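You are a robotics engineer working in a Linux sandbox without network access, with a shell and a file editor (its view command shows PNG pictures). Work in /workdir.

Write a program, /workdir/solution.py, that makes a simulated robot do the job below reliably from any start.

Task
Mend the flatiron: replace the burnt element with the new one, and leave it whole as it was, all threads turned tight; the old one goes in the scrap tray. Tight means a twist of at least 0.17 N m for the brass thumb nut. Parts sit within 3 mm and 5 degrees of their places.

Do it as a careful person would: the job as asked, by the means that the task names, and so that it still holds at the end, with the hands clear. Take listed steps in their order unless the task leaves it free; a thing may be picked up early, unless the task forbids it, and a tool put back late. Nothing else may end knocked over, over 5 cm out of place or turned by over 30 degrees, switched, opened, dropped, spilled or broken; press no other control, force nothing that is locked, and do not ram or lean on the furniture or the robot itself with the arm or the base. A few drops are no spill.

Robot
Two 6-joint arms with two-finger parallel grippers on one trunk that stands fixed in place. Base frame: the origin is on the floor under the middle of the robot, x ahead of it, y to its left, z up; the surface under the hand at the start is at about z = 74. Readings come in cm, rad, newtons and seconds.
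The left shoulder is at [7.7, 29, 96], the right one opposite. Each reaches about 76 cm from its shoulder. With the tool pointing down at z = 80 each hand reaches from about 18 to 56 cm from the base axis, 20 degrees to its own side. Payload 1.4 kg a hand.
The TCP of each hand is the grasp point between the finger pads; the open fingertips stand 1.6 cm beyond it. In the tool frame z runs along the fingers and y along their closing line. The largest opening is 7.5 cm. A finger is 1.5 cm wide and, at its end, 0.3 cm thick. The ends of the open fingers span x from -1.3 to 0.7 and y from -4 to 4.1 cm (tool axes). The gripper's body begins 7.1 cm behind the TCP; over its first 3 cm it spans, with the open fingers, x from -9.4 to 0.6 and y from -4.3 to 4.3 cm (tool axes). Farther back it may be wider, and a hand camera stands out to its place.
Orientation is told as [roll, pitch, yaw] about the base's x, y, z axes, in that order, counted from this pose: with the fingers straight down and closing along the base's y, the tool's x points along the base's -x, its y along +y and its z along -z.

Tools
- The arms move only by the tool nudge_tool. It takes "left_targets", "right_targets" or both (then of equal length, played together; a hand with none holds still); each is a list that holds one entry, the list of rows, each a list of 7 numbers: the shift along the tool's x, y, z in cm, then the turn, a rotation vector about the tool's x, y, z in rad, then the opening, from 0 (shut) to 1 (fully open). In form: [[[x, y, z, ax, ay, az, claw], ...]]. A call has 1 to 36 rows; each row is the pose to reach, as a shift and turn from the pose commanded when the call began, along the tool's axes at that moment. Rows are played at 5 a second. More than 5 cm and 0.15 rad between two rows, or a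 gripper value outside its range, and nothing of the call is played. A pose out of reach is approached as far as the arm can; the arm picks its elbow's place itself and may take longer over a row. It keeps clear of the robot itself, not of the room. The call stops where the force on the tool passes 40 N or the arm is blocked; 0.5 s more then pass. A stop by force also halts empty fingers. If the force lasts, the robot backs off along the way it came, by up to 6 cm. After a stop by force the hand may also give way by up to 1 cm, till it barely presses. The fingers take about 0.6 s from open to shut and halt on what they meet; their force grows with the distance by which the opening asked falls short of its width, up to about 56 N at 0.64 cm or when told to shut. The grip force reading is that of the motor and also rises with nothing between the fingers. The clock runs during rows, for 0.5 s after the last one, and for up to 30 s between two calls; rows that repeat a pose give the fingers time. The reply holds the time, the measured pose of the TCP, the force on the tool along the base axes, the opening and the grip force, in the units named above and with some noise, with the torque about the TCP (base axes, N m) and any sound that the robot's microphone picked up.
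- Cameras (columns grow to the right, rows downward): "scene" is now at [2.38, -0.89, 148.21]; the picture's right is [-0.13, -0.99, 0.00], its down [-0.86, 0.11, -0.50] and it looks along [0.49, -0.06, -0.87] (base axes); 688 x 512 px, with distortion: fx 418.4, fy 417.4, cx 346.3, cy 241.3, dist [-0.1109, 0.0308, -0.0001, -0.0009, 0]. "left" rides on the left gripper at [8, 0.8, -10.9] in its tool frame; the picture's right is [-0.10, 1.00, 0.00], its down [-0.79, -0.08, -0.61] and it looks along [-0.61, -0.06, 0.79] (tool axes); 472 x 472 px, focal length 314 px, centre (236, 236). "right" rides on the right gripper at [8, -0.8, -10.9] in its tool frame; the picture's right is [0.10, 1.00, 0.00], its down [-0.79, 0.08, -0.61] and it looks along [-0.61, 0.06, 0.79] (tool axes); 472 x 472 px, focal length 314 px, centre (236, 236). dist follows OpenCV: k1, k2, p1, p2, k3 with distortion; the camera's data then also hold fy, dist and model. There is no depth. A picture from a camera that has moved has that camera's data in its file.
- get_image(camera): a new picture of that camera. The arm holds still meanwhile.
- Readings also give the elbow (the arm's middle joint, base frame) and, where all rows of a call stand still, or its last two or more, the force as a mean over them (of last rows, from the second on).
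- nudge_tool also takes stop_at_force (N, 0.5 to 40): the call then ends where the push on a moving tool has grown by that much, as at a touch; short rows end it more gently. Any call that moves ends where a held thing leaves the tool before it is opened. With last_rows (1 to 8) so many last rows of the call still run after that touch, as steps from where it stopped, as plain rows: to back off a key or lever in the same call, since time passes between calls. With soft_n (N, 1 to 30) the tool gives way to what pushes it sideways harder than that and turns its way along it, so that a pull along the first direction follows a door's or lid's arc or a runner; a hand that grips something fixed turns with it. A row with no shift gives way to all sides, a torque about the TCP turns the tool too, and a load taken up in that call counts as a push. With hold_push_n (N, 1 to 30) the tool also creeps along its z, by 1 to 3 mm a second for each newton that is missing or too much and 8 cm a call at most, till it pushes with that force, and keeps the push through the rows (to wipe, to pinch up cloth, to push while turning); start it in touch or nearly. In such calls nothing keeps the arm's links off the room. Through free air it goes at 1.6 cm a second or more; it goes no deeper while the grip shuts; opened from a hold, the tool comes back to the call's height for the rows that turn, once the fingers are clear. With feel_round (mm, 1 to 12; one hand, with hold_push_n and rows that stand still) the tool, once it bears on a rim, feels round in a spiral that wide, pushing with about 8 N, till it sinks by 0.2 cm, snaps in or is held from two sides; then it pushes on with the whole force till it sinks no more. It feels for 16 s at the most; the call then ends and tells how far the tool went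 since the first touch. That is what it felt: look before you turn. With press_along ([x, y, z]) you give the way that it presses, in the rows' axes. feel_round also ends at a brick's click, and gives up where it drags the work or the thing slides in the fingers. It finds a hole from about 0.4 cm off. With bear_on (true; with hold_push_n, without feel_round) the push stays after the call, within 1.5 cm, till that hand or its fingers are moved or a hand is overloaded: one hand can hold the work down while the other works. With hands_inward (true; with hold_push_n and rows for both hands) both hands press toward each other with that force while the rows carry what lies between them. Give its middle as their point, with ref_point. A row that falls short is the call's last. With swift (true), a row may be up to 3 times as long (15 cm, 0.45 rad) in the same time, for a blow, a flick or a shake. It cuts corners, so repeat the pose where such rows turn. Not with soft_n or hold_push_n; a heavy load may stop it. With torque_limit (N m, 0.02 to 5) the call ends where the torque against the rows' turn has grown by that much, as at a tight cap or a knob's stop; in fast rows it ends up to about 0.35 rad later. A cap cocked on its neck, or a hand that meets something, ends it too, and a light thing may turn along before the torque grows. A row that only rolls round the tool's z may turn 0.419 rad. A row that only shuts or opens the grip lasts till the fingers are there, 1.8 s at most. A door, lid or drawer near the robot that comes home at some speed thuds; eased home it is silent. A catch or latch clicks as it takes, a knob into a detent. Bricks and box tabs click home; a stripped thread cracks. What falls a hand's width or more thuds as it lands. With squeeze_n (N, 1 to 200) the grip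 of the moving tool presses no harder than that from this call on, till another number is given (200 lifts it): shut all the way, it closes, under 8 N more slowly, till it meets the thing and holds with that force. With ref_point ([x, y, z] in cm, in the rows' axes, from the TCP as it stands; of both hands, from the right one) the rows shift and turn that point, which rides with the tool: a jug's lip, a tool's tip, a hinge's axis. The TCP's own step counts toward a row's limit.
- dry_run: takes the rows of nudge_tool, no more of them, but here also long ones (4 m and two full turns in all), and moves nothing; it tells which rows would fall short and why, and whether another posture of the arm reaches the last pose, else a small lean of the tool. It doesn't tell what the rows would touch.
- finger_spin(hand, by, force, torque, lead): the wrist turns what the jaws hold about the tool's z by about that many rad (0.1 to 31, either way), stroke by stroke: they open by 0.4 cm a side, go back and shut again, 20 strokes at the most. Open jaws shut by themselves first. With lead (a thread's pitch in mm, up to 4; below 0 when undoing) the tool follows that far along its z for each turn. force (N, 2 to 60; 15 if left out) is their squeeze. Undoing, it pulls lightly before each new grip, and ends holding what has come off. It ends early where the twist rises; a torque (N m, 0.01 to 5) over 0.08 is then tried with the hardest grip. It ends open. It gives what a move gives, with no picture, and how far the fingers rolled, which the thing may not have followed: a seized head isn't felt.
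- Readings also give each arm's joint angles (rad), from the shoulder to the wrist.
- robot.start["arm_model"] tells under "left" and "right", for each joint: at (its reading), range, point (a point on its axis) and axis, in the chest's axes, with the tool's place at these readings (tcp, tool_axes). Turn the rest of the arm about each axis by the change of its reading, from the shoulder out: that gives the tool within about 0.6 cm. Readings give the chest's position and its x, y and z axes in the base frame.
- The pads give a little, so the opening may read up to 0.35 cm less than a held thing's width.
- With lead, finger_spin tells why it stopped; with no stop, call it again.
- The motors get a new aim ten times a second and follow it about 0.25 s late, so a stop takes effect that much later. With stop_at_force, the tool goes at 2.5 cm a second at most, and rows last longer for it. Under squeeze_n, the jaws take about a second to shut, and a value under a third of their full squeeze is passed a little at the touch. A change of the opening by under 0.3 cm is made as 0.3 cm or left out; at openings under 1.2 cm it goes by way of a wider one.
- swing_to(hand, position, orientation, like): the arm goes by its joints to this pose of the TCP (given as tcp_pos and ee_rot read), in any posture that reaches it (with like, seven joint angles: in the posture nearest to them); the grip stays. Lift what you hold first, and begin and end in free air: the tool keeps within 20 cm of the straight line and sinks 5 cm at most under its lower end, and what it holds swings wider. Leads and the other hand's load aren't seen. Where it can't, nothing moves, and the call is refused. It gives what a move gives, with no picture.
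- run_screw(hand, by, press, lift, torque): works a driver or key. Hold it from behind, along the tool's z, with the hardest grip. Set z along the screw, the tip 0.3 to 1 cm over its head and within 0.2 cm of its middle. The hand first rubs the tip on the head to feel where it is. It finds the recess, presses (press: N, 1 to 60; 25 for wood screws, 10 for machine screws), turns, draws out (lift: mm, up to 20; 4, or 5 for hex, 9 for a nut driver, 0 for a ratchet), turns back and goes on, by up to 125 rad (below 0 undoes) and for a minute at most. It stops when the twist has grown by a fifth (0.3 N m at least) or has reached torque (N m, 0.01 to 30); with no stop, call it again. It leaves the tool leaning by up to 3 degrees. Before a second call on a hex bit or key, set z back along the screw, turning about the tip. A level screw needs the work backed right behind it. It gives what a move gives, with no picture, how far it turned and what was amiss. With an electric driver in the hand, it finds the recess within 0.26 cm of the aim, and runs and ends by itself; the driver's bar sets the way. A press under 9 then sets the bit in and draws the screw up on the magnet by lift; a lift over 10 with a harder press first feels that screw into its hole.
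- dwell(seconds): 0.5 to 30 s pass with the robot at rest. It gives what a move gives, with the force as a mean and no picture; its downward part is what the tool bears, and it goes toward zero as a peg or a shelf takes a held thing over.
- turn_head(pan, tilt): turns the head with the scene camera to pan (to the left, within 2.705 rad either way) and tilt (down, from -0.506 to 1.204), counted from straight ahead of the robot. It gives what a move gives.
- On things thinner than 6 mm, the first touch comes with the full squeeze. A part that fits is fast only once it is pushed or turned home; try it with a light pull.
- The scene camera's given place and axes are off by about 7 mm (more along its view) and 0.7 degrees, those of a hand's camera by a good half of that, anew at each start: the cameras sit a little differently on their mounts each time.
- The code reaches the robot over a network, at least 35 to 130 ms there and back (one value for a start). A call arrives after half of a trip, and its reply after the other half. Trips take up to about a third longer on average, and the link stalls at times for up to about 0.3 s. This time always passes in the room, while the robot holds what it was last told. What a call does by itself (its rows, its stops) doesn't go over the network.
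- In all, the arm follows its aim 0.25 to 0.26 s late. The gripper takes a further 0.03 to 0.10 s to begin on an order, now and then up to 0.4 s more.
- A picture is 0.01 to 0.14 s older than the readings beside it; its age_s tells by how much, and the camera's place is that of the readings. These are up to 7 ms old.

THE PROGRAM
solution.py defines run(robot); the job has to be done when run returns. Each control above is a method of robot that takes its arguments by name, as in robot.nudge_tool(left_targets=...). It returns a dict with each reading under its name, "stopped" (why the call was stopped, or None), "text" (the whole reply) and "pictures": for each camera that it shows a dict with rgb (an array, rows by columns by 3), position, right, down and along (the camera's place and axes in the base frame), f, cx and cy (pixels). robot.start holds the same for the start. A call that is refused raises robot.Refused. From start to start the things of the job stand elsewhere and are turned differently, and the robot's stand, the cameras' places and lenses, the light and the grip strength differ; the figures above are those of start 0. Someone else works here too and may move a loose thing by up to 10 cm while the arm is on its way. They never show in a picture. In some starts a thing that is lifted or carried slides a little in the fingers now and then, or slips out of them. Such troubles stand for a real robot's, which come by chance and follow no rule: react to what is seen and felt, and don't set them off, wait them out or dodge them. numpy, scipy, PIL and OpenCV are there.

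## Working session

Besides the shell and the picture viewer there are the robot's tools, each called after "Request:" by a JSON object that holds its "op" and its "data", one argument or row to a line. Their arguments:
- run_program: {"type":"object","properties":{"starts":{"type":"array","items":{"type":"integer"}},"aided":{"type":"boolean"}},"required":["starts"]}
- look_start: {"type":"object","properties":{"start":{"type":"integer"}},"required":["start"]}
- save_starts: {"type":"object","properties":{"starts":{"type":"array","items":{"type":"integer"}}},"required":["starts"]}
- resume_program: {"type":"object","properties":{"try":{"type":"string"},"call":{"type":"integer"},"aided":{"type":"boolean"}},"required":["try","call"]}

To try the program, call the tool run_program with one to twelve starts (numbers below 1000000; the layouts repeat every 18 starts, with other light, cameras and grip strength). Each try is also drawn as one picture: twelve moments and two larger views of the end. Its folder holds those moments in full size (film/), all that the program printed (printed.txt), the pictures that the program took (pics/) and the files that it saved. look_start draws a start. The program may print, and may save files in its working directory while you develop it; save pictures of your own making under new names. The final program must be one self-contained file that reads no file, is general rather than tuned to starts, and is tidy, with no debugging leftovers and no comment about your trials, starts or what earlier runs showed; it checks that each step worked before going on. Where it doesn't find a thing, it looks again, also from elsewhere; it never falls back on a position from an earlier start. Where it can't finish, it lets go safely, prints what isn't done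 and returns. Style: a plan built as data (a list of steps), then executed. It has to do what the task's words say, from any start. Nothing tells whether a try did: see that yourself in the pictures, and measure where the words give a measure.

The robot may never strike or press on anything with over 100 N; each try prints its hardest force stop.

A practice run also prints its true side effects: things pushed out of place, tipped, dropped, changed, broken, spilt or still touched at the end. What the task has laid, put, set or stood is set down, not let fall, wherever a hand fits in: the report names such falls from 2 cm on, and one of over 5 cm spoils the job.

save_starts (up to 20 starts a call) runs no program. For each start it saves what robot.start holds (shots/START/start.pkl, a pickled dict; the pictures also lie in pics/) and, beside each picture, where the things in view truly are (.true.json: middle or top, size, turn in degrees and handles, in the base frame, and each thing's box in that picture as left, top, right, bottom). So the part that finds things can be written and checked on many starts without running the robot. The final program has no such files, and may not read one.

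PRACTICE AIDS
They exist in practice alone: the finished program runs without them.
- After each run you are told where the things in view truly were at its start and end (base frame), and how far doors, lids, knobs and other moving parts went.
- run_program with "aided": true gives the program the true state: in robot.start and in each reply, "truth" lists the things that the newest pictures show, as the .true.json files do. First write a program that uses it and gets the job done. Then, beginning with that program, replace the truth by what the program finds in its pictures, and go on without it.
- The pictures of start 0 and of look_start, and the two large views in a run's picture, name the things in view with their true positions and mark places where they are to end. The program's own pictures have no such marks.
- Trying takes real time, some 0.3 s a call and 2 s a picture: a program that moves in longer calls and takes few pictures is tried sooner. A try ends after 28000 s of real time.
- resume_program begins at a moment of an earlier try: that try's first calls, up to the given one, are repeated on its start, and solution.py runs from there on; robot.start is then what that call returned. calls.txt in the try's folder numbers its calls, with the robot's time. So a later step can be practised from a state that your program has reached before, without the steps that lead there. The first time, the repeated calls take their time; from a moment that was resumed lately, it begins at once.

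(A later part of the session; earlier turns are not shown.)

```bash
cd /workdir; cat dev/src/25_parts.py dev/src/40_arm.py; cat dev/lg.sh
```

```text
# ------------------------------------------------------------------------------------- parts

FRONT_STUD, REAR_STUD, SHAFT, BLOCK = 3.7, -5.7, -1.0, -8.2
STUDS, STUD_TOP, THREAD, PITCH = (FRONT_STUD, REAR_STUD), 12.0, 0.6, 0.1


def stud_holes(z, radius=0.38):
    return [Prism(disc(x, 0, radius), z, z) for x in STUDS]


def element_shape(shade, edges="far foot"):
    sheet = boat((-9.48, -7.59, -4.48, -1.21, 2.01, 4.96, 7.42, 9.13), (4.17, 4.46, 4.56, 4.36, 3.73, 2.66, 1.29, 0.02))
    return [Prism(sheet, 0, 0.3, edges, shade), Prism(slab(BLOCK, 0, 1.67, 3.3, 0.2), 0.3, 1.75, "far near"),
            *(Prism(disc(BLOCK, y, 0.33), 1.75, 1.95, "far near") for y in (-0.9, 0.9)), *stud_holes(0.3, 0.35)]


SOLE = boat((-10.21, -7.7, -4.39, -1.18, 2.06, 4.99, 7.75, 10.2), (4.81, 5.23, 5.32, 5.11, 4.48, 3.45, 1.95, 0.06))
PLATE = boat((-7.0, -4.48, -1.2, 1.98, 4.95, 7.45, 8.96), (4.39, 4.49, 4.28, 3.68, 2.57, 1.18, 0.02))
COVER = boat((-10.23, -9.99, -7.59, -4.45, -1.2, 2.09, 4.99, 7.76, 10.14),
             (4.6, 4.87, 5.24, 5.33, 5.13, 4.49, 3.45, 1.99, 0.15))
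NUT = [Prism(disc(0, 0, 1.16), 1.45, 1.62, "far near", "brass"), Prism(disc(0, 0, 0.33), 1.62, 1.62),
       Prism(disc(0, 0, 1.2), 0.48, 1.45, "foot sides"), Prism(disc(0, 0, 0.65), 0, 0.48, "foot")]
SHAPES = {
    "board": [Prism(slab(0, 0, 82, 32), -0.9, 0, "far near", "wood")],
    "tray": [Prism(slab(0, 0, 21.5, 12.5, 0.75), 0, 2.65, "far near", "red")],
    "soleplate": [Prism(SOLE, 0, 0.8, "far near", "grey"),
                  *(Prism(disc(x, 0, 0.29), 0.8, 11.9, "sides") for x in STUDS),
                  *(Prism(disc(x, 0, 0.2), 11.9, STUD_TOP, "far near") for x in STUDS)],
    "burnt element": element_shape("dull"),
    "new element": element_shape("grey"),
    "plate": [Prism(PLATE, 0, 0.8, "far foot", "slate"), Prism(slab(SHAFT, 0, 3.55, 3.55), 0.8, 1.6, "foot"),
              *stud_holes(0.8)],
    "thermostat": [Prism(disc(0, 0, 1.0), 1.4, 1.7, "far foot", "brass"), Prism(disc(0, 0, 0.36), 1.7, 4.3, "sides"),
                   Prism(slab(0, 0, 2.8, 2.8), 0, 1.4)],
    "cover": [Prism(COVER, 0, 3.41, "far near", "grey"), Prism(slab(-1.07, 0, 12.96, 4.6, 1.5), 3.41, 4.6, "far near"),
              *stud_holes(4.6), Prism(disc(SHAFT, 0, 0.55), 4.6, 4.6)],
    "knob": [Prism(disc(0, 0, 1.98), 0.07, 1.19, "far foot", "red"), Prism(disc(0, 0, 0.46), 1.19, 1.19)],
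    "handle": [Prism(slab(-1.25, 0, 13.48, 2.56, 1.27), 3.38, 4.94, "far foot", "dark"),
               *(Prism(disc(x, 0, 1.13), 0, 3.38, "foot sides") for x in STUDS), *stud_holes(5.2, 0.59)],
    "front nut": NUT,
    "rear nut": NUT,
}
SEATS = {"burnt element": flat(z=0.8), "new element": flat(z=0.8), "plate": flat(z=1.1), "cover": flat(z=0.8),
         "thermostat": flat(SHAFT, z=1.9), "knob": flat(SHAFT, z=5.4), "handle": flat(z=5.4),
         "front nut": flat(FRONT_STUD, z=10.6), "rear nut": flat(REAR_STUD, z=10.6)}
UNDER_PLATE, IN_PLATE = (inverse(SEATS["plate"]) @ SEATS[name] for name in ("burnt element", "thermostat"))

# How far above its seat a part meets the studs, the shaft or the pocket, and its weight in N.
ENTRY = {"burnt element": 11.2, "new element": 11.2, "plate": 10.9, "thermostat": 0.8, "cover": 8.0, "knob": 0.8,
         "handle": 6.6, "front nut": 1.4, "rear nut": 1.4}
WEIGHT = {"soleplate": 5., "burnt element": 0.5, "new element": 0.5, "plate": 3.7, "thermostat": 0.3, "cover": 1.8,
          "knob": 0.1, "handle": 0.7, "front nut": 0.2, "rear nut": 0.2}

# The room that a loose thing takes up; that of the board is the leaflet behind it.
ROUGH = boat((-10.2, 2, 10.2), (5.3, 5.0, 0.7))
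BULK = {
    "robot": [Prism(slab(-10, 0, 50, 90), 0, 90), Prism(slab(-12.5, 0, 50, 74), 90, 200)],
    "board": [Prism(slab(0, 27 + 0.58 * low, 42, 21), 0, high)
              for low, high in itertools.pairwise((0, 3, 7, 10, 14, 18, 27))],
    "sticks": [Prism(slab(-2.3, 0, 12, 10), 0, 0.8)],
    "tray": SHAPES["tray"],
    "soleplate": [Prism(ROUGH, 0, 4.6), Prism(slab(-1.2, 0, 13.6, 4), 4.6, 12.6)],
    "burnt element": [Prism(ROUGH * 0.92, 0, 2)],
    "new element": [Prism(ROUGH * 0.92, 0, 2)],
    "plate": [Prism(ROUGH * [1.02, 0.9], -0.3, 2), Prism(slab(SHAFT, 0, 4, 4), 2, 5.1)],
    "thermostat": [Prism(slab(0, 0, 3.5, 3.5), 0, 4.3)],
    "cover": [Prism(ROUGH, 0, 4.6)],
    "knob": [Prism(slab(0, 0, 4.5, 4.5), 0, 1.3)],
    "handle": [Prism(slab(-1.25, 0, 13.5, 4.5), 0, 5.2)],
    "front nut": [Prism(slab(0, 0, 3.5, 3.5), 0, 1.6)],
    "rear nut": [Prism(slab(0, 0, 3.5, 3.5), 0, 1.6)],
}
FLOOR, STICK_HEIGHT, TRAY_FLOOR = 74.9, 0.8, 0.35

NUTS = ("front nut", "rear nut")
ROUND = ("knob", *NUTS)
SMALL = ("thermostat", *ROUND)
NARROW = ("handle", *SMALL)

# The tilts at which a small part may come to rest, each with the tilt that it is then turned to.
NUT_TUMBLES = {0: 0, 0.7: 0, np.pi / 2: 0.7, np.pi: np.pi / 2}
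TUMBLES = {"thermostat": {0: 0, np.pi / 2: 0.45, 1.95: 0.45}, "knob": {0: 0},
           "front nut": NUT_TUMBLES, "rear nut": NUT_TUMBLES}

# The pitches and rolls from which a wide part that leans on something is sought.
LEANS = list(itertools.product((0, -0.2, 0.2), (0, -0.3, 0.3, -0.6, 0.6)))


def lie_of(name, pitch, roll=0.):
    """The pose of a part that is tipped about its middle and touches the ground."""
    corners = np.vstack([prism.corners() for prism in SHAPES[name]])
    T = pose(turn=(roll, pitch, 0)) @ flat(z=-corners[:, 2].max() / 2)
    return raised(T, -apply(T, corners)[:, 2].min())


class Hold(collections.namedtuple("Hold", "spot yaw pitch width opening")):
    """A way to grip a part: where the pads touch, how the hand is turned, and the fingers' gaps."""

    @property
    def tool(self):
        return downward(*self.spot, self.yaw, self.pitch) @ pose((0, 0, -1.0))


# The first hold of a part is the one that keeps the hand clear of the studs.
ACROSS, ALONG = np.pi, np.pi / 2
ELEMENT_HOLDS = [Hold((BLOCK, 0, 1.25), ACROSS, 0.1, 3.3, 5.0), Hold((BLOCK, 0, 1.25), ALONG, 0, 1.67, 3.4)]
NUT_HOLDS = [Hold((0, 0, z), yaw, pitch, 2.4, 3.8)
             for z, yaw, pitch in ((1.15, ALONG, 0), (1.15, ACROSS, 0), (0.65, ACROSS, np.pi))]
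HOLDS = {
    "soleplate": [Hold((SHAFT, 0, 9.5), ACROSS, 0, 2.56, 4.4)],
    "burnt element": ELEMENT_HOLDS,
    "new element": ELEMENT_HOLDS,
    "plate": [Hold((SHAFT, 0.1, 1.45), ALONG, 0.2, 3.58, 5.0), Hold((SHAFT, 0, 1.45), ACROSS, 0, 3.58, 5.2)],
    "thermostat": [Hold((0, 0, z), yaw, pitch, 2.8, 4.4) for z, yaw, pitch
                   in ((1.6, ALONG, 0.2), (1.6, ACROSS, 0), (0.8, ACROSS, 1.2), (0.8, ACROSS, -1.2))],
    "cover": [Hold((SHAFT, 0, 4.3), ACROSS, 0, 4.5, 6.2)],
    "knob": [Hold((0, 0, 0.9), ACROSS - yaw, 0, 3.9, 5.6) for yaw in np.arange(6) * np.pi / 6],
    "handle": [Hold((SHAFT, 0, 4.1), ACROSS, 0, 2.56, 4.2)],
    "front nut": NUT_HOLDS,
    "rear nut": NUT_HOLDS,
}

# The fingers are spread between the burnt element's terminals and the plate's block; that shifts both.
WEDGE = Hold((-5, 0.1, 1.7), ALONG, 0.17, 6.0, 2.6)
PRIED = {"plate": flat(1.4), "burnt element": flat(-0.8)}


# -------------------------------------------------------------------------------------- arms

SHOULDER, UPPER_ARM, FOREARM, WRIST = 2.0, 26.4, 25.22, 7.4
LINKS = [((0, 0, 0), 2), ((SHOULDER, 0, 0), 1), ((0, 0, UPPER_ARM), 1),
         ((0, 0, FOREARM), 1), ((0, 0, WRIST), 0), ((0, 0, 0), 2)]
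HAND = pose((4.4, 0, 16.63))
JOINT_LOW, JOINT_HIGH = vec(-1.5, -0.7, 0.2, -1.27, -1.5, -2.03), vec(1.5, 2.0, 2.7, 1.75, 1.5, 2.03)
SWING_PLAY, PITCH_FLEX, LEAN_FLEX = 0.0022, 0.012, 0.011
STIFFNESS = vec(8000, 8000, 8000, 2000, 1000, 1000)
MOST_LAG = vec(1.2, 1.2, 1.5, 0.06, 0.06, 0.06)
FULL_GAP, REST_HEIGHT = 7.5, 100.
SHOULDER_PLATE = np.array([(x, y, 90) for x in (-5, 16) for y in (-45, 0, 45)])
FINGER = np.array([(0.843, 2.246, -5.365), (0.719, 0.691, -1.319), (0.65, 0.241, 1.498), (0.558, 0, 1.526),
                   (-0.518, 0, 1.577), (-1.67, 0, 0.16), (-2.834, 0.06, -1.162), (-8, 0, -7), (0.85, 2.3, -7)])


def fingers(gap):
    """The corners of both fingers as the hand's camera sees them, in the tool's frame."""
    return [(FINGER + [0, gap / 2, 0]) * [1, side, 1] for side in (-1, 1)]


def hand_hull(gap):
    """Points on the outside of the hand, in the tool's frame."""
    finger = [(0, 0.3, 1.6), (0.7, 0.8, -1.5), (-3, 0.3, -1.2), (0.8, 2.3, -5), (-5.5, 0.3, -4)]
    return np.array([(x, side * (gap / 2 + y), z) for x, y, z in finger for side in (-1, 1)]
                    + [(x, y, -6.8) for x in (-9.4, -6, -2.6, 0.8) for y in (-5.5, -2, 2, 5.5)]
                    + [(x, y, -8.8) for x in (4, 7, 10) for y in (-3, 0, 3)]
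                    + [(0, 0, 1.6), (-9.4, -4, -24), (-9.4, 4, -24)])


class Arm:
    """One arm. `pose` is where its tool is and `aim` where it is told to be, both corrected by
    the offsets of the joints; `command` is the aim as the robot itself reckons it. `grasp` is
    the pose of the `held` thing in the tool's frame, `load` its weight and `origin` where it lay."""

    def __init__(self, robot, name):
        self.robot, self.name = robot, name
        self.side = 1 if name == "left" else -1
        self.base = pose(vec(*robot.start["arm_model"][name]["point"][0][:2], 0) + robot.start["chest position"])
        self.frame, self.offsets, self.heading = np.eye(4), np.zeros(6), 0.
        self.take_readings(robot.start)
        self.command, self.aim, self.opening = self.reading, self.pose, self.gap
        self.held, self.hold, self.grasp, self.origin, self.load = None, None, None, None, 0.
        self.rest = downward(27, 42 * self.side, REST_HEIGHT, 0.5 * self.side, -0.17)
        self.given_mount = inverse(self.reading) @ Picture.given_pose(robot.start["pictures"][name])
        self.mount = self.given_mount

    def shift(self, T):
        """Correct the place at which the whole arm is taken to stand."""
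        self.frame, self.base, self.command = T @ np.array([self.frame, self.base, self.command])
        self.take_readings(self.reply)
        self.aim = self.pose

    def forward(self, joints):
        T = self.base
        for (shift, axis), angle in zip(LINKS, np.moveaxis(joints, -1, 0)):
            T = T @ pose(shift, np.multiply.outer(angle, np.eye(3)[axis]))
        return T @ HAND

    def joints(self, tool):
        T = inverse(self.base) @ tool @ inverse(HAND)
        swing = np.arctan2(T[..., 1, 3], T[..., 0, 3])
        T = flat(yaw=-swing) @ T
        pitch = np.arctan2(T[..., 0, 2], T[..., 2, 2]) % (2 * np.pi)
        out, up = T[..., 0, 3] - SHOULDER - WRIST * np.sin(pitch), T[..., 2, 3] - WRIST * np.cos(pitch)
        elbow = np.arccos(np.clip((out ** 2 + up ** 2 - UPPER_ARM ** 2 - FOREARM ** 2)
                                  / (2 * UPPER_ARM * FOREARM), -1, 1))
        shoulder = np.arctan2(out, up) - np.arctan2(FOREARM * np.sin(elbow), UPPER_ARM + FOREARM * np.cos(elbow))
        return np.stack([swing, shoulder, elbow, pitch - shoulder - elbow,
                         -np.arcsin(np.clip(T[..., 1, 2], -1, 1)), np.arctan2(T[..., 1, 0], T[..., 1, 1])], -1)

    def bend(self, joints):
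        """How far the links are off their motors: the offsets, and the hand's weight on the wrist."""
        return (self.offsets + np.multiply.outer(np.sin(joints[..., 1:4].sum(-1)), PITCH_FLEX * np.eye(6)[3])
                - np.multiply.outer(np.sin(joints[..., 4]), LEAN_FLEX * np.eye(6)[4]))

    def motors(self, tool):
        joints = self.joints(tool)
        return joints - self.bend(joints - self.offsets)

    def leeway(self, tool):
        """Roughly how far the tool could go on from a pose; below zero it is out of reach."""
        motors = self.motors(tool)
        stretch = (UPPER_ARM + FOREARM) * (np.cos(JOINT_LOW[2] / 2) - np.cos(motors[..., 2] / 2))
        return np.minimum(stretch, 12 * np.minimum(motors - JOINT_LOW, JOINT_HIGH - motors).min(-1))

    def corrected(self, reading):
        """The true pose for a reading. The first joint has play and trails its motor."""
        joints = self.joints(reading)
        joints[0] = self.heading = np.clip(self.heading, joints[0] - SWING_PLAY, joints[0] + SWING_PLAY)
        return self.forward(joints + self.bend(joints))

    def sag(self, motors):
        """How far each newton in the hand turns the joints."""
        heights = self.forward(motors[:, None] + 1e-3 * np.eye(7, 6))[..., 2, 3]
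        return (heights[:, :6] - heights[:, 6:]) / 1e-3 / STIFFNESS

    def take_readings(self, reply):
        self.reading = self.frame @ downward(*reply[self.name + "_tcp_pos"], *reply[self.name + "_ee_rot"][::-1])
        self.pose = self.corrected(self.reading)
        self.gap = reply[self.name + "_finger_gap"]
        self.twist = reply[self.name + "_wrist_torque"][2]
        self.reply = reply

    def reset_aim(self):
        """In free air, tell the robot outright to stay where it is, so that its command is known."""
        position, orientation, joints = (list(self.reply[f"{self.name}_{key}"])
                                         for key in ("tcp_pos", "ee_rot", "joint angles"))
        self.command, self.aim = self.reading, self.pose
        self.take_readings(self.robot.swing_to(hand=self.name, position=position, orientation=orientation, like=joints))

    def follow(self, aims, load=None, **options):
        """Play these aims, one a row, and meanwhile take up or give off a load."""
        motors = self.motors(np.array(aims))
        loads = np.linspace(self.load, self.load if load is None else load, len(aims) + 1)[1:]
        commands = self.forward(np.clip(motors + loads[:, None] * self.sag(motors), JOINT_LOW, JOINT_HIGH))
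        self.load = loads[-1]
        for first in range(0, len(commands), 36):
            batch = commands[first:first + 36]
            rows = [[*step_between(np.eye(4), inverse(self.command) @ T).tolist(), min(self.opening / FULL_GAP, 1.)]
                    for T in batch]
            reply = self.robot.nudge_tool(**{self.name + "_targets": [rows]}, **options)
            self.take_readings(reply)
            self.command, self.aim = batch[-1], aims[first + len(batch) - 1]
            if reply["stopped"]:
                self.command, self.aim = self.reading, self.pose
                raise Trouble(f"the {self.name} arm was stopped: {reply['stopped']}")

    def swing(self, poses, pace=4.):
        """Go through poses by the joints, starting and ending gently."""
        corners = self.joints(np.array([self.aim, *poses]))
        joints = np.vstack([np.linspace(a, b, 6) for a, b in zip(corners, corners[1:])])
        steps = np.array([step_between(A, B) for A, B in itertools.pairwise(self.forward(joints))])
        sizes = np.maximum(np.linalg.norm(steps[:, :3], axis=1) / pace, np.linalg.norm(steps[:, 3:], axis=1) / 0.13)
        clock = np.r_[0, np.cumsum(sizes + 1e-6)]
        rows = np.linspace(-0.6, clock[-1] + 0.6, int(clock[-1] + 1.2) + 2)[1:]
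        self.follow(self.forward(np.array([np.interp(rows, clock, angles) for angles in joints.T]).T))

    def steer(self, target, gain=1., pace=1.):
        """One straight move to a target, aimed beyond it by as much as the tool now trails."""
        goal = stepped(self.pose, gain * step_between(self.pose, target))
        lag = np.clip(step_between(self.pose, self.aim), -MOST_LAG, MOST_LAG)
        self.follow(line(self.aim, stepped(goal, lag), pace))

    @property
    def pressure(self):
        """How far the aim lies below the tool; each cm is about 7 N."""
        return self.pose[2, 3] - self.aim[2, 3]

    def miss(self, target):
        return np.linalg.norm(step_between(self.pose, target) * [1, 1, 1, 8, 8, 8])

    def glide(self, goal, tolerance=0.15):
        """Go straight to a goal in short moves, then close in on it."""
        for waypoint in line(self.pose, goal, 2.5):
            self.steer(waypoint)
            if self.miss(waypoint) > 1.8:
                raise Trouble(f"the {self.name} hand is held up")
        for attempt in range(6):
            if self.miss(goal) < tolerance * (1 + attempt / 5):
                return
            self.steer(goal, 0.7)
        if self.miss(goal) > tolerance + 0.45:
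            raise Trouble(f"the {self.name} hand doesn't get to its place")

    def jiggle(self, reach, bearing, rounds=4):
        """Ease off what the tool rests on, then come down again while rocking to and fro."""
        rows = np.arange(4 * rounds + 1)
        across = reach * np.sin(rows * np.pi / 2) * np.exp(1j * (bearing + 0.3 * rows))
        steps = np.c_[across.real, across.imag, np.linspace(0.25, -0.5, len(rows)), 0 * rows, 0 * rows,
                      0.05 * reach * np.sin(rows * 3 * np.pi / 8)]
        self.follow([*(stepped(self.pose, step) for step in steps), raised(self.pose, -0.8)])

    def set_fingers(self, opening, squeeze=200):
        self.opening = opening
        self.follow([self.aim], squeeze_n=squeeze)

    def wrist(self, tools):
        """Points on the motor that stands out ahead of the wrist."""
        middle, along = point(tools, *-point(HAND)), tools[..., :3, 2]
        across = unit(np.cross([0, 0, 1], middle - point(self.base)))
        return np.stack([middle + 10 * np.cross(along, across) + 3.5 * rim for rim in (along, across, -across)], -2)

    def hull(self, tools):
        """Points on the wrist, the hand and what it holds, for each of these poses."""
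        points = [hand_hull(max(self.gap, self.opening))]
        if self.held:
            points.append(apply(self.grasp, footprint(self.held)))
        return np.concatenate([self.wrist(tools), apply(tools, np.vstack(points))], -2)

    def photograph(self):
        data = self.robot.get_image(camera=self.name)["pictures"][self.name]
        self.pose = self.corrected(self.frame @ Picture.given_pose(data) @ inverse(self.given_mount))
        return self.develop(data)

    def snapshot(self):
        """A picture taken when the hand has come to rest."""
        self.follow([self.aim])
        return self.photograph()

    def develop(self, data):
        picture = Picture(data, self.mount)
        for finger in fingers(self.gap):
            picture.blank(finger[1:7])
            picture.blank(finger[[0, 1, 6, 7, 8]])
        picture.blank(np.array([(0.8, y, z) for y in (-7, 7) for z in (-5.6, -10)]))
        picture.tool, picture.eye = self.pose, self.pose @ self.mount
        return picture
#!/bin/sh
# lg.sh run from to [width]
awk -v a=$2 -v b=$3 '$1>=a && $1<=b' /workdir/runs/$1/log.txt | sed -E 's/^ *([0-9]+) +[0-9.]+ +/\1 /; s/^([0-9]+ [rl]) [a-z_\/]*\/([a-z_]+\/[a-z_]+) /\1 \2 /; s/ +/ /g; s/\[ /[/g; s/ \]/]/g; s/ o[0-9]{4}_.*//' | cut -c1-${4:-190}
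```

```bash
cd /workdir; cat runs/033_start208/printed.txt | head -30; grep -n "TROUBLE\|STEP" runs/033_start208/log.txt | head -30; tail -5 runs/033_start208/calls.txt
```

```text
Couldn't undo the rear nut: the right arm was stopped: stopped in row 2 (right hand): the held thing left the tool; the commanded pose is now the measured one.
Couldn't undo the rear nut: the rear nut is not to be seen.
Couldn't undo the rear nut: the rear nut is not to be seen.
Couldn't undo the rear nut: the rear nut is not to be seen.
Couldn't undo the rear nut: the rear nut is not to be seen.
Couldn't undo the rear nut: the rear nut is not to be seen.
Couldn't undo the rear nut: the rear nut is not to be seen.
Couldn't undo the rear nut: the rear nut is not to be seen.
Not done: undo the rear nut; take off the handle; take off the knob; take off the cover; zoo cover; take off the plate; take off the burnt element; put on the new element; free the plate; zoo thermostat; zoo plate; put on the plate; put on the thermostat; put on the cover; put on the knob; zoo end; put on the handle; tighten the front nut; tighten the rear nut; scrap the burnt element; put the iron back; inspect the iron; draw the hands back.
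1:   0    0.0 STEP 0 clear the head's view 0
4:   4    6.8 STEP 1 find the things 4
15:   5    6.8 STEP 2 calibrate the arms 41
66:  80   99.5 STEP 3 measure the things 145
90:  94  137.7 STEP 4 share out the board 220
91:  94  137.7 STEP 5 bring the iron within reach 235
130: 124  177.3 STEP 6 undo the front nut 329
248: 201  297.1 STEP 7 zoo nut 631
366: 275  414.2 STEP 8 undo the rear nut 859
470: 344  524.1 TROUBLE the right arm was stopped: stopped in row 2 (right hand): the held thing left the tool; the commanded pose is now the measured one
527: 384  614.8 TROUBLE the rear nut is not to be seen
581: 422  721.7 TROUBLE the rear nut is not to be seen
635: 460  826.5 TROUBLE the rear nut is not to be seen
689: 498  928.3 TROUBLE the rear nut is not to be seen
743: 536 1025.5 TROUBLE the rear nut is not to be seen
797: 574 1126.3 TROUBLE the rear nut is not to be seen
851: 612 1234.8 TROUBLE the rear nut is not to be seen
852: 612 1234.8 STEP 31 let go safely 2165
609 1232.0 s get_image
610 1234.0 s nudge_tool
611 1234.8 s nudge_tool
612 1234.8 s get_image
613 1255.7 s nudge_tool
```

```bash
cd /workdir; cat runs/033_start209/printed.txt | head -30; grep -n "TROUBLE\|STEP" runs/033_start209/log.txt | cut -c1-200 | head -40; cat dev/x_zoo.py
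```

```text
Couldn't put on the plate: there is no room for the plate.
Couldn't put on the plate: there is no room for the plate.
Couldn't put on the plate: there is no room for the plate.
Couldn't put on the plate: there is no room for the plate.
Couldn't put on the plate: there is no room for the plate.
Couldn't put on the plate: there is no room for the plate.
Couldn't put on the plate: there is no room for the plate.
Couldn't put on the plate: there is no room for the plate.
Not done: put on the plate; put on the thermostat; put on the cover; put on the knob; zoo end; put on the handle; tighten the front nut; tighten the rear nut; scrap the burnt element; put the iron back; inspect the iron; draw the hands back.
1:   0    0.0 STEP 0 clear the head's view 0
4:   4    6.6 STEP 1 find the things 4
15:   5    6.6 STEP 2 calibrate the arms 44
66:  80   98.8 STEP 3 measure the things 160
90:  94  142.6 STEP 4 share out the board 245
91:  94  142.6 STEP 5 bring the iron within reach 257
130: 124  185.2 STEP 6 undo the front nut 351
248: 201  302.0 STEP 7 zoo nut 656
369: 276  425.1 STEP 8 undo the rear nut 893
487: 353  543.6 STEP 9 take off the handle 1156
519: 377  571.5 STEP 10 take off the knob 1195
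550: 400  599.1 STEP 11 take off the cover 1222
588: 430  632.8 STEP 12 zoo cover 1260
694: 492  719.9 STEP 13 take off the plate 1385
735: 522  757.0 STEP 14 take off the burnt element 1460
736: 522  757.0 STEP 15 put on the new element 1460
794: 561  802.0 STEP 16 free the plate 1513
814: 578  822.2 STEP 17 zoo thermostat 1549
901: 645  904.0 TROUBLE the right hand doesn't get to its place
1084: 769 1088.3 STEP 18 zoo plate 1922
1158: 802 1133.2 STEP 19 put on the plate 1998
1159: 802 1133.2 TROUBLE there is no room for the plate
1175: 805 1159.2 TROUBLE there is no room for the plate
1190: 807 1161.6 TROUBLE there is no room for the plate
1205: 809 1164.1 TROUBLE there is no room for the plate
1220: 811 1166.7 TROUBLE there is no room for the plate
1235: 813 1169.1 TROUBLE there is no room for the plate
1250: 815 1171.6 TROUBLE there is no room for the plate
1265: 817 1174.1 TROUBLE there is no room for the plate
1266: 817 1174.1 STEP 31 let go safely 2037

# practice: set parts down gently in awkward poses, forget how they lie, and let the recovery deal with them
def zoo_rng(b,k): return np.random.default_rng(int(abs(b.robot.start['left_tcp_pos'][0]*100))*7+k)
def forget(b,n,r): b.places[n]=level(b.places[n],FLOOR)@flat(*r.normal(0,1.5,2),0,r.normal(0,.15)); b.lost=b.right,n
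def pick(b,n,C,r,least=.2):
    if not len(C): raise Trouble('no zoo spot')
    e=move_eases(b,n,[b.places[n]],C)[0]; return C[r.choice(np.flatnonzero(e>=min(least,e.max()-.1)))]
def z_nut(b,r):
    n='front nut'; k=r.choice(5,p=[.25,.3,.15,.2,.1]); log('ZOO nut',k)
    try:
        if k<2:
            xy=r.uniform([-10,-5,0,-3.2],[10,5,0,3.2],(3000,4)); c=SHAPES['cover']; xy=xy[(c[0].outside(xy[:,:3])<-1.15)&(c[1].outside(xy[:,:3])>1.5)][:200]
            move(b,n,pick(b,n,raised(b.places['soleplate']@flat(*xy.T),4.2)@lie_of(n,.7*k),r,-.2))
        else:
            L=[lie_of(n,t) for t in NUT_TUMBLES]
            for now in range(k-1):
                spots=free_spots(b,n); ease=np.min([grip_eases(b,n,spots@l) for l in L[now:now+2]],axis=0).max(0)
                carry(b,n,spots[np.argmax(ease-.02*apart(spots,b.spots[n]))]@L[now+1],L[now])
    except Trouble: b.lost=None; recover(b)
    forget(b,n,r)
def lean_on(b,r,n,target,top):
    log('ZOO lean',n,target); spots=b.random_spots(40000); spots=spots[apart(spots,b.places[target])<20]
    rim=SHAPES[n][0].rim[::3]; pts=apply(inverse(b.places[target])@spots,np.c_[rim,0*rim[:,0]]); pen=-SHAPES[target][0].outside(pts).min(-1)
    free=Prism(slab(-1.2,0,13.6 if target=='cover' else 11,4.6 if target=='cover' else 2.5),0,1).outside(pts).min(-1)
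    spots=spots[(pen>1.5)&(pen<4)&(free>.4)]; spots=spots[(b.support(n,spots)>1)&(clearance(apply(spots,footprint(n)),b.obstacles(n,target))>.5)][:150]
    try: move(b,n,pick(b,n,raised(spots,top),r))
    except Trouble: b.lost=None; recover(b)
    forget(b,n,r)
def z_cover(b,r):
    if r.random()<.6: lean_on(b,r,'cover','soleplate',2.2)
def z_plate(b,r):
    k=r.integers(4)
    if k<3: lean_on(b,r,'plate',*(('cover',3.4) if k==0 else ('soleplate',1.6)))
def z_thermo(b,r):
    n='thermostat'; k=r.choice(3,p=[.15,.4,.45]); log('ZOO thermo',k)
    if n not in b.carrier: return
    pocket=b.pose_of(n); take(b,b.right,n,HOLDS[n][0]); b.right.origin=None; set_down(b,b.right,spot_for(b,n))
    try:
        if k:
            spots=free_spots(b,n); l=lie_of(n,(1.3,1.7)[k-1]); ease=np.minimum(grip_eases(b,n,spots),grip_eases(b,n,spots@l)).max(0)
            try: carry(b,n,spots[np.argmax(ease-.02*apart(spots,pocket))]@l)
            except Trouble: b.lost=None; recover(b)
        spots=b.random_spots(30000); spots=spots[apart(spots,pocket)<13]; spots=spots[(b.support(n,spots)>1)&(clearance(apply(spots,footprint(n)),b.obstacles(n))>.3)][:300]
        move(b,n,pick(b,n,spots@lie_of(n,tumble_of(b,n)),r,-.2))
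    except Trouble: b.lost=None; recover(b)
    if apart(b.places[n],pocket)<14: b.attach(n); b.lost=b.right,'plate'
    else: forget(b,n,r)
def zoo(b,f,k,name):
    if k not in D.done:
        D.done.add(k); f(b,zoo_rng(b,k)); log('ZOO set',name); tlog(); recover(b)
    if name in b.places and (not upright(b.places[name]) or name!='plate'): lay_aside(b,name)
D.done=set()
def zoo_end(b): raise KeyboardInterrupt
PLAN[19:19]=[("zoo end",zoo_end)]
PLAN[15:15]=[("zoo thermostat",zoo,z_thermo,3,'thermostat'),("zoo plate",zoo,z_plate,4,'plate')]
PLAN[11:11]=[("zoo cover",zoo,z_cover,2,'cover')]
PLAN[7:7]=[("zoo nut",zoo,z_nut,1,'front nut')]
TITLES=[s[0] for s in PLAN]+["let go safely"]
```

```bash
cd /workdir; sh dev/lg.sh 033_start208 322 350 220; sed -n 1,80p dev/dbg.py | cut -c1-240
```

```text
322 WIND rear nut 4.29 [26.63 -25.05 75.09 y-85.1 t[0. 0.2]] [0.83 0.71]
322 T soleplate [28.3, -24.7, 80.9] -85.0 0 [74.9, 86.9]
322 T brass thumb nut [27.9, -19.1, 86.7] 23.0 0 [85.9, 87.5]
322 T brass thumb nut [22.2, -53.8, 75.7] -137.0 0 [74.9, 76.5]
323 r grip/set_fingers 1 [26.25 -19.20 88.19 y111.0 t[0.2 -0.1]] lag [0.11 0.14 -0.05][0.1 -0.2 0.3] F [0.3, 0.4, 0.1] tw 0.05 g 2.39 21.4
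324 r stroke/turn_wrist 10 [26.40 -19.47 88.24 y-55.3 t[0.3 -0.3]] lag [0.26 -0.15 -0.06][-0.1 -0.3 -0.8] F [0.6, 0.9, -0.5] tw -0.02 g 2.39 21.3
325 r wind_back/set_fingers 1 [26.33 -19.47 88.24 y-54.7 t[0.1 -0.6]] lag [0.19 -0.15 -0.06][-0.4 -0.1 -0.3] F [0.6, -0.1, -0.6] tw -0.01 g 3.8 0.0
326 r wind_back/turn_wrist 10 [26.18 -19.24 88.18 y111.6 t[-0.1 -0.3]] lag [0.04 0.09 -0.12][-0.1 0.1 0.9] F [1.0, 0.0, 0.0] tw -0.01 g 3.8 0.0
327 WIND rear nut 4.82 [26.65 -25.09 75.09 y-85.2 t[0. 0.2]] [0.81 0.7]
327 T soleplate [28.3, -24.7, 80.9] -85.0 0 [74.9, 86.9]
327 T brass thumb nut [27.9, -19.1, 86.8] -143.0 0 [86.0, 87.6]
327 T brass thumb nut [22.2, -53.8, 75.7] -137.0 0 [74.9, 76.5]
328 r grip/set_fingers 1 [26.23 -19.19 88.22 y111.1 t[0.2 -0.1]] lag [0.09 0.14 -0.08][0.1 -0.2 0.4] F [0.1, 0.8, 0.1] tw 0.03 g 2.38 22.4
329 r stroke/turn_wrist 10 [26.41 -19.45 88.30 y-55.5 t[0.1 -0.2]] lag [0.23 -0.08 -0.06][-0. -0.1 -0.8] F [0.6, -0.2, -1.4] tw -0.02 g 2.38 21.9
330 r wind_back/set_fingers 1 [26.30 -19.46 88.28 y-55.3 t[0.2 -0.3]] lag [0.12 -0.09 -0.08][-0.1 -0.2 -0.7] F [0.6, -0.1, -0.8] tw -0.01 g 3.76 0.2
331 r wind_back/turn_wrist 10 [26.11 -19.26 88.26 y111.3 t[-0.1 -0.2]] lag [-0.07 0.11 -0.1][0. 0.1 0.7] F [0.2, 0.0, 0.1] tw 0.0 g 3.76 0.1
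332 WIND rear nut 5.36 [26.65 -25.10 75.09 y-85.1 t[0. 0.2]] [0.87 0.72]
332 T soleplate [28.3, -24.7, 80.9] -85.0 0 [74.9, 86.9]
332 T brass thumb nut [27.9, -19.1, 86.8] 50.0 0 [86.0, 87.6]
332 T brass thumb nut [22.2, -53.8, 75.7] -137.0 0 [74.9, 76.5]
333 r grip/set_fingers 1 [26.22 -19.24 88.24 y110.8 t[0.2 0.]] lag [0.04 0.13 -0.11][0.2 -0.2 0.2] F [1.4, 0.5, 0.4] tw -0.01 g 2.39 22.4
334 r stroke/turn_wrist 10 [26.37 -19.41 88.33 y-55.4 t[-0. -0.5]] lag [0.2 -0.04 -0.08][-0.3 -0. -0.8] F [0.0, -1.4, -0.4] tw 0.01 g 2.39 22.5
335 r wind_back/set_fingers 1 [26.34 -19.41 88.38 y-55.3 t[0.3 -0.2]] lag [0.17 -0.03 -0.02][-0. -0.3 -0.7] F [0.5, 0.1, -0.6] tw -0.01 g 3.8 0.1
336 r wind_back/turn_wrist 10 [26.09 -19.29 88.37 y111.2 t[-0.3 -0.2]] lag [-0.08 0.09 -0.04][-0. 0.2 0.6] F [1.2, 0.2, -0.9] tw -0.01 g 3.8 0.1
337 WIND rear nut 5.89 [26.62 -25.09 75.09 y-85.0 t[0. 0.2]] [0.83 0.72]
337 T soleplate [28.3, -24.7, 80.9] -85.0 0 [74.9, 86.9]
337 T brass thumb nut [27.8, -19.1, 86.9] -117.0 0 [86.1, 87.7]
337 T brass thumb nut [22.2, -53.8, 75.7] -137.0 0 [74.9, 76.5]
338 r grip/set_fingers 1 [26.24 -19.25 88.36 y110.8 t[0.2 -0.1]] lag [0.08 0.12 -0.04][0.1 -0.2 0.3] F [0.5, 1.1, 0.4] tw -0.04 g 2.38 21.5
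339 r stroke/turn_wrist 10 [26.33 -19.36 88.36 y-54.9 t[0. -0.2]] lag [0.2 0. -0.06][0. -0.1 -0.3] F [1.7, 1.0, -0.5] tw 0.01 g 2.38 22.3
340 r unscrew/comes_away 2 [26.26 -19.45 88.77 y-54.7 t[0. -0.3]] lag [0.13 -0.08 -0.35][-0.1 -0. -0.1] F [0.5, 1.0, -1.1] tw 0.02 g 2.38 22.4
341 r unscrew/comes_away 2 [26.09 -19.55 89.57 y-54.6 t[-0.4 -0.6]] lag [-0.03 -0.19 -0.25][-0.4 0.4 -0.] F [0.0, 0.1, -1.5] tw 0.02 g 2.38 22.2
342 r unscrew/lift 1 [26.04 -19.64 89.65 y-54.7 t[-0.5 -0.8]] lag [-0.06 -0.08 -0.22][-0.2 0.1 -0.1] F [-0.3, -0.8, -1.0] tw -0.02 g 2.38 22.6
343 r glide/steer 2 [26.00 -19.63 91.31 y-54.6 t[-0.8 -1.]] lag [-0.12 -0.12 -0.32][-0.5 0.4 -0.1] F [1.8, 0.3, -0.8] tw 0.0 g 2.38 21.9
344 TEXT ['heard: thud, thud, thud', 'stopped in row 2 (right hand): the held thing left the tool; the commanded pose is now the measured one']
344 TROUBLE the right arm was stopped: stopped in row 2 (right hand): the held thing left the tool; the commanded pose is now the measured one
344 r glide/steer 2 [26.12 -19.45 93.26 y-54.2 t[-0.2 -0.2]] lag [0. 0. 0.][0. 0. 0.] F [-0.7, 0.4, 0.0] tw 0.02 g 0.0 44.4
344 RECOVER
344 T soleplate [28.3, -24.7, 80.9] -85.0 0 [74.9, 86.9]
344 T new element [43.5, -48.7, 76.6] -90.0 0 [75.7, 77.6]
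344 T chrome cover [28.3, -24.7, 78.0] -85.0 0 [75.7, 80.3]
344 T red heat knob [28.2, -23.8, 80.9] -85.0 0 [80.3, 81.6]
344 T black iron handle [28.2, -23.5, 82.9] -85.0 0 [80.3, 85.5]
344 T brass thumb nut [30.7, -20.2, 1.1] 88.0 43 [-0.6, 2.8]
344 T brass thumb nut [22.2, -53.8, 75.7] -137.0 0 [74.9, 76.5]
344 T scrap None -90.0 None None
344 T iron repair board [33.4, -18.4, 74.8] -90.0 0 [74.0, 75.7]
344 T scrap tray [42.4, 10.6, 76.3] -90.0 0 [74.9, 77.7]
345 r recover/free_hand 2 [26.12 -19.45 93.26 y-54.2 t[-0.2 -0.2]] lag [0. 0. 0.][0. 0. 0.] F [0.4, 0.6, -0.2] tw -0.02 g 0.0 44.5
346 r free_hand/set_fingers 1 [26.12 -19.44 93.26 y-54.3 t[-0.2 -0.2]] lag [0. 0. 0.][-0. -0. -0.] F [-0.7, -0.1, 0.4] tw 0.0 g 1.3 0.1
347 r travel/swing 22 [27.14 -41.79 99.95 y151.7 t[8.6 -4.5]] lag [0.14 0.21 -0.05][0.1 -0.1 0.4] F [-0.5, 2.0, -1.2] tw 0.03 g 1.3 0.1
350 r travel/swing 7 [28.09 -21.89 92.06 y160.0 t[-6.5 12.1]] lag [0.22 -0.31 0.05][-0.4 -0.7 -0.4] F [0.0, 0.0, 0.1] tw 0.02 g 1.3 0.0


# ================= dev layer =================
import pickle, time, base64, traceback, sys
np.set_printoptions(precision=2, suppress=True, linewidth=250)
class D: n=0; t0=time.time(); clock=0; pic=0; truth=[]; f=None; recs=[]; bench=None; step=''
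def log(*a):
    if D.f is None: D.f=open('log.txt','w')
    print(f'{D.n:4d} {D.clock:6.1f}',*a,file=D.f,flush=True)
def pp(T): return f'[{T[0,3]:.2f} {T[1,3]:.2f} {T[2,3]:.2f} y{np.degrees(yaw_of(T)):.1f} t{np.degrees(T[:2,2]).round(1)}]'
def ss(s): return f'{s[:3]}{np.degrees(s[3:]).round(1)}'
def tlog(*names):
    for t in D.truth or []:
        if not names or any(n.split()[-1] in t['name'] for n in names):
            if 'leaflet' not in t['name']: log('      T',t['name'],t.get('centre'),t['yaw'],t.get('tilt'),t.get('foot_top_z'))
class Proxy:
    def __init__(s,r): s.r=r; s.start=r.start; s.Refused=r.Refused
    def __getattr__(s,k):
        def call(**kw):
            D.n+=1; o=getattr(s.r,k)(**kw); D.clock=o.get('clock',D.clock); D.truth=o.get('truth')
            x=[l for l in o['text'].split('\n') if l and not l.startswith(('clock','left','right','chest','head','truth'))]
            if x and k!='get_image': log('   TEXT',x)
            return o
        return call
def overlay(tag,pictures,items):
    ims=[]
    for P in pictures[:3]:
        s=1.5; im=cv2.resize((255*(P.rgb/255)**.7).astype(np.uint8)[...,::-1],None,fx=s,fy=s)
        for shape,T in items:
            p=apply(T,contour(shape,point(inverse(T)@P.eye))[0])
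            if len(p):
                for a in (P.project(p[P.shows(p)])+.5)*s-.5: cv2.circle(im,tuple((a*16).astype(int)),14,(0,255,0),-1,cv2.LINE_AA,4)
        ims.append(im[::-1,::-1] if im.shape[0]==im.shape[1] else im)
    D.pic+=1; nm=f'o{D.n:04d}_{tag.replace(" ","_")}'; cv2.imwrite(nm+'.jpg',np.hstack(ims),[1,80]); return nm
def state(b): return dict(bench={k:(None if k=='lost' else v) for k,v in vars(b).items() if k not in('robot','arms','left','right','failed_grips')},arms={a.name:{k:(tuple(v) if isinstance(v,Hold) else v) for k,v in vars(a).items() if k!='ro
def wrapf(owner,name):
    def deco(g):
        f=getattr(owner,name) if owner else globals()[name]
        w=lambda *a,**k:g(f,*a,**k)
        setattr(owner,name,w) if owner else globals().__setitem__(name,w)
    return deco
@wrapf(Arm,'follow')
def _(f,a,aims,**k):
    try: f(a,aims,**k)
    finally: log('  ',a.name[0],'/'.join(x.name for x in traceback.extract_stack()[-9:-2] if x.name[0] not in '_<')[-38:],len(aims),pp(a.pose),'lag',ss(step_between(a.aim,a.pose)),'F',a.reply[a.name+'_contact_force'],'tw',a.twist,'g',a.gap,
@wrapf(Arm,'photograph')
def _(f,a):
    P=f(a); P.n=D.n; b=D.bench
    with open('shots.pkl','ab') as o: pickle.dump(dict(n=D.n,arm=a.name,step=D.step,eye=P.eye,tool=P.tool,gap=a.gap,f=P.focal[0],held=a.held,grasp=a.grasp,places=b.places,carrier=b.carrier,seats=b.seats,truth=D.truth),o)
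    return P
@wrapf(None,'fit')
def _(f,*a,**k): o=f(*a,**k); D.recs.append(o); return o
@wrapf(None,'search')
def _(f,*a,**k): o=f(*a,**k); D.scores=[s for s,_ in o]; return o
@wrapf(None,'recognise')
def _(f,b,name,pics,*a,**k):
    D.recs=[]; old=b.places.get(name,np.eye(4)); t=time.process_time(); ok=f(b,name,pics,*a,**k); T=D.recs[-1][0]
    log('SEE',name,ok,pp(T),'d',ss(step_between(old,T)),'score',np.array(D.scores),'share',np.array([r[1] for r in D.recs]),'view',np.array([r[2] for r in D.recs]),f'{time.process_time()-t:.1f}s',overlay('see '+name,pics,[(b.shape(name),T)]
@wrapf(None,'check_grasp')
def _(f,b,a):
    D.recs=[]; old=a.grasp; P=f(b,a)
    log('GRASP',a.held,'d',ss(step_between(old,a.grasp)),'nom',ss(step_between(inverse(a.hold.tool),a.grasp)),'share',np.array([r[1] for r in D.recs]),pp(a.pose@a.grasp),overlay('grasp '+a.held,[P],[(b.shape(a.held),P.tool@a.grasp)])); tlog
@wrapf(None,'sits')
def _(f,b,name,pics):
    ok=f(b,name,pics); c='soleplate'; T,q,v=D.recs[-1]
    log('SITS',name,ok,ss(step_between(b.pose_of(name),T@b.on_root(name))),round(q,2),round(v,2),overlay('sits '+name,pics,[(b.shape(c,name),T)])); tlog(name,'soleplate'); return ok
@wrapf(None,'depth_on_studs')
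def _(f,b,a):
    d=f(b,a)
    if getattr(D,'dn',0)!=D.n: D.dn=D.n; log('DEPTH',a.held,round(d,2),pp(inverse(b.places['soleplate']@SEATS[a.held])@a.pose@a.grasp)); tlog(a.held,'soleplate')
    return d
@wrapf(None,'lower')
def _(f,a,place,*x):
    try: return f(a,place,*x)
    finally: log('LOWER',a.held,pp(inverse(place)@a.pose@a.grasp)); tlog(a.held,'soleplate')
@wrapf(None,'wind_back')
def _(f,b,name,*x):
    o=f(b,name,*x); log('WIND',name,round(turns_out(b,name),2),pp(b.places['soleplate']),np.array(D.recs[-1][1:])); tlog(name,'soleplate'); return o
@wrapf(None,'turn_tight')
def _(f,b,name):
```

```bash
cd /workdir; sh dev/lg.sh 033_start209 769 806 200 | grep -v "^[0-9]* [rl] " | head -80
```

```text
769 SEE thermostat True [39.24 -56.16 75.00 y-57.8 t[-0.5 0.2]] d [0.02 -0.05 -0.03][0. -0. 0.2] score [0.78 0.55 0.52] share [0.88 0.68 0.69 0.88 0.88] view [1. 1. 1. 1. 1.] 0.1s
769 T thermostat [38.8, -56.0, 77.0] -58.0 0 [74.9, 79.2]
769 STEP 18 zoo plate 1922
769 ZOO lean plate soleplate
769 TAKE right plate 1.6 0.08 1.8
772 SEE plate True [31.16 -34.20 75.48 y-146.3 t[0.7 -1.1]] d [-0.04 0.01 -0.05][0. -0. -0.1] score [0.72 0.58 0.57] share [0.83 0.48 0.83 0.83 0.89] view [0.92 0.89 0.92 0.92 0.92] 0.1s
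772 T soleplate [26.2, -18.2, 80.9] -109.0 0 [74.9, 86.9]
772 T pressure plate [30.0, -34.9, 76.0] -146.0 0 [75.2, 76.8]
781 GRASP plate d [-0.05 -0.05 0.13][-0.3 -0.5 -0.4] nom [-0.06 -0.05 0.1][-0.4 -0.6 -0.5] share [0.7 0.78 0.66 0.78 0.79 0.59 0.39 0.81 0.35 0.7 0.77 0.65 0.72 0.8 0.58 0.71 0.78 0.61 0.91] [31.26 -3
781 T soleplate [26.2, -18.2, 80.9] -109.0 0 [74.9, 86.9]
781 T pressure plate [30.1, -34.9, 78.8] -146.0 0 [78.0, 79.7]
784 GRASP plate d [-0.01 -0. 0.01][0. -0.5 0.] nom [-0.07 -0.05 0.11][-0.4 -1.1 -0.4] share [0.99] [30.22 -5.09 79.57 y19.3 t[-0. -1.]]
784 T soleplate [26.2, -18.2, 80.9] -109.0 0 [74.9, 86.9]
784 T pressure plate [30.6, -4.8, 80.4] 19.0 2 [79.4, 81.4]
786 LOWER plate [0.12 0.05 1.10 y-0.2 t[-0.1 0.2]]
786 T soleplate [26.2, -18.2, 80.9] -109.0 0 [74.9, 86.9]
786 T pressure plate [30.7, -4.6, 78.4] 19.0 0 [77.6, 79.3]
793 SEE plate True [30.86 -6.30 77.62 y15.0 t[0.1 0.3]] d [0.59 -1.39 0.03][-0. -0. -4.5] score [0.54 0.48 0.48] share [0.56 0.4 0.4 0.29 0.55] view [0.96 0.97 0.96 0.91 0.96] 0.1s
793 T soleplate [26.2, -18.2, 80.9] -109.0 0 [74.9, 86.9]
793 T pressure plate [30.6, -4.5, 76.9] 18.0 19 [73.9, 79.9]
793 ZOO set plate
793 T soleplate [26.2, -18.2, 80.9] -109.0 0 [74.9, 86.9]
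793 T new element [26.3, -18.1, 76.6] -109.0 0 [75.7, 77.6]
793 T pressure plate [30.6, -4.5, 76.9] 18.0 19 [73.9, 79.9]
793 T thermostat [38.8, -56.0, 77.0] -58.0 0 [74.9, 79.2]
793 T chrome cover [43.7, -15.9, 77.2] -82.0 0 [74.9, 79.5]
793 T red heat knob [27.2, -55.5, 75.5] 180.0 0 [74.9, 76.2]
793 T black iron handle [27.0, 8.5, 77.5] -83.0 0 [74.9, 80.1]
793 T brass thumb nut [27.9, -47.2, 75.7] -73.0 0 [74.9, 76.5]
793 T brass thumb nut [36.6, -46.1, 75.7] -115.0 0 [74.9, 76.5]
793 T burnt element [33.1, -33.0, 75.8] -143.0 0 [74.9, 76.8]
793 T scrap None -85.0 None None
793 T iron repair board [35.2, -18.0, 74.8] -85.0 0 [74.0, 75.7]
793 T scrap tray [41.6, 11.6, 76.3] -85.0 0 [74.9, 77.7]
793 RECOVER
793 T soleplate [26.2, -18.2, 80.9] -109.0 0 [74.9, 86.9]
793 T new element [26.3, -18.1, 76.6] -109.0 0 [75.7, 77.6]
793 T pressure plate [30.6, -4.5, 76.9] 18.0 19 [73.9, 79.9]
793 T thermostat [38.8, -56.0, 77.0] -58.0 0 [74.9, 79.2]
793 T chrome cover [43.7, -15.9, 77.2] -82.0 0 [74.9, 79.5]
793 T red heat knob [27.2, -55.5, 75.5] 180.0 0 [74.9, 76.2]
793 T black iron handle [27.0, 8.5, 77.5] -83.0 0 [74.9, 80.1]
793 T brass thumb nut [27.9, -47.2, 75.7] -73.0 0 [74.9, 76.5]
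793 T brass thumb nut [36.6, -46.1, 75.7] -115.0 0 [74.9, 76.5]
793 T burnt element [33.1, -33.0, 75.8] -143.0 0 [74.9, 76.8]
793 T scrap None -85.0 None None
793 T iron repair board [35.2, -18.0, 74.8] -85.0 0 [74.0, 75.7]
793 T scrap tray [41.6, 11.6, 76.3] -85.0 0 [74.9, 77.7]
802 FALLEN plate True (8,) [30.22 -4.76 76.95] tilt 19 vote 0.98 other 0.51 n12 18s
802 T soleplate [26.2, -18.2, 80.9] -109.0 0 [74.9, 86.9]
802 T pressure plate [30.6, -4.5, 76.9] 18.0 19 [73.9, 79.9]
802 STEP 19 put on the plate 1998
802 TROUBLE there is no room for the plate
802 RECOVER
802 T soleplate [26.2, -18.2, 80.9] -109.0 0 [74.9, 86.9]
802 T new element [26.3, -18.1, 76.6] -109.0 0 [75.7, 77.6]
802 T pressure plate [30.6, -4.5, 76.9] 18.0 19 [73.9, 79.9]
802 T thermostat [38.8, -56.0, 77.0] -58.0 0 [74.9, 79.2]
802 T chrome cover [43.7, -15.9, 77.2] -82.0 0 [74.9, 79.5]
802 T red heat knob [27.2, -55.5, 75.5] 180.0 0 [74.9, 76.2]
802 T black iron handle [27.0, 8.5, 77.5] -83.0 0 [74.9, 80.1]
802 T brass thumb nut [27.9, -47.2, 75.7] -73.0 0 [74.9, 76.5]
802 T brass thumb nut [36.6, -46.1, 75.7] -115.0 0 [74.9, 76.5]
802 T burnt element [33.1, -33.0, 75.8] -143.0 0 [74.9, 76.8]
802 T scrap None -85.0 None None
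802 T scrap tray [41.6, 11.6, 76.3] -85.0 0 [74.9, 77.7]
802 T iron repair board [35.2, -18.0, 74.8] -85.0 0 [74.0, 75.7]
805 TROUBLE there is no room for the plate
805 RECOVER
805 T soleplate [26.2, -18.2, 80.9] -109.0 0 [74.9, 86.9]
805 T new element [26.3, -18.1, 76.6] -109.0 0 [75.7, 77.6]
805 T pressure plate [30.6, -4.5, 76.9] 18.0 19 [73.9, 79.9]
805 T thermostat [38.8, -56.0, 77.0] -58.0 0 [74.9, 79.2]
805 T chrome cover [43.7, -15.9, 77.2] -82.0 0 [74.9, 79.5]
805 T red heat knob [27.2, -55.5, 75.5] 180.0 0 [74.9, 76.2]
805 T black iron handle [27.0, 8.5, 77.5] -83.0 0 [74.9, 80.1]
805 T brass thumb nut [27.9, -47.2, 75.7] -73.0 0 [74.9, 76.5]
805 T brass thumb nut [36.6, -46.1, 75.7] -115.0 0 [74.9, 76.5]
805 T burnt element [33.1, -33.0, 75.8] -143.0 0 [74.9, 76.8]
805 T scrap None -85.0 None None
```

```bash
cd /workdir; for s in 202 203 206; do echo == $s; grep -n "TROUBLE\|STEP 2[0-9]\|STEP 19" runs/033_start$s/log.txt | cut -c1-160; done
```

```text
== 202
995: 725  979.8 TROUBLE the thermostat isn't as it was put
1311: 951 1321.6 STEP 19 put on the plate 2167
1379: 998 1372.9 STEP 20 put on the thermostat 2252
1855:1254 1592.5 TROUBLE the thermostat doesn't go on
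1971:1318 1656.8 STEP 21 put on the cover 2733
2027:1364 1732.9 TROUBLE the cover doesn't come to rest in its place
2120:1425 1828.2 TROUBLE the cover doesn't come to rest in its place
2251:1508 1942.3 STEP 22 put on the knob 3382
2305:1540 1974.3 STEP 23 zoo end 3418
== 203
625: 468  720.4 TROUBLE the right arm was stopped: stopped in row 3 (right hand): the held thing left the tool; the commanded pose is now the measured one
710: 526  815.5 TROUBLE the right hand has no free way
816: 589  905.4 TROUBLE the right arm was stopped: stopped in row 1 (right hand): the held thing left the tool; the commanded pose is now the measured one
1322: 931 1331.9 TROUBLE the right hand has no free way
1387: 954 1357.8 STEP 19 put on the plate 2329
1453: 999 1428.5 STEP 20 put on the thermostat 2431
1930:1256 1660.2 TROUBLE the thermostat doesn't go on
2053:1327 1732.1 STEP 21 put on the cover 2904
2108:1365 1777.6 STEP 22 put on the knob 2977
2162:1397 1809.5 STEP 23 zoo end 3016
== 206
682: 494  737.8 TROUBLE the right arm was stopped: stopped in row 2 (right hand): the held thing left the tool; the commanded pose is now the measured one
720: 516  785.2 TROUBLE the left arm was stopped: stopped in row 1 (left hand): the held thing left the tool; the commanded pose is now the measured one
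988: 703 1033.5 TROUBLE the left hand doesn't get to its place
1212: 856 1270.7 TROUBLE no hand can move the plate
1261: 867 1286.4 STEP 19 put on the plate 2201
1325: 910 1354.5 STEP 20 put on the thermostat 2303
1782:1147 1563.6 TROUBLE the thermostat doesn't go on
1887:1205 1623.9 STEP 21 put on the cover 2757
1944:1245 1668.6 STEP 22 put on the knob 2821
2021:1291 1713.8 STEP 23 zoo end 2876
```

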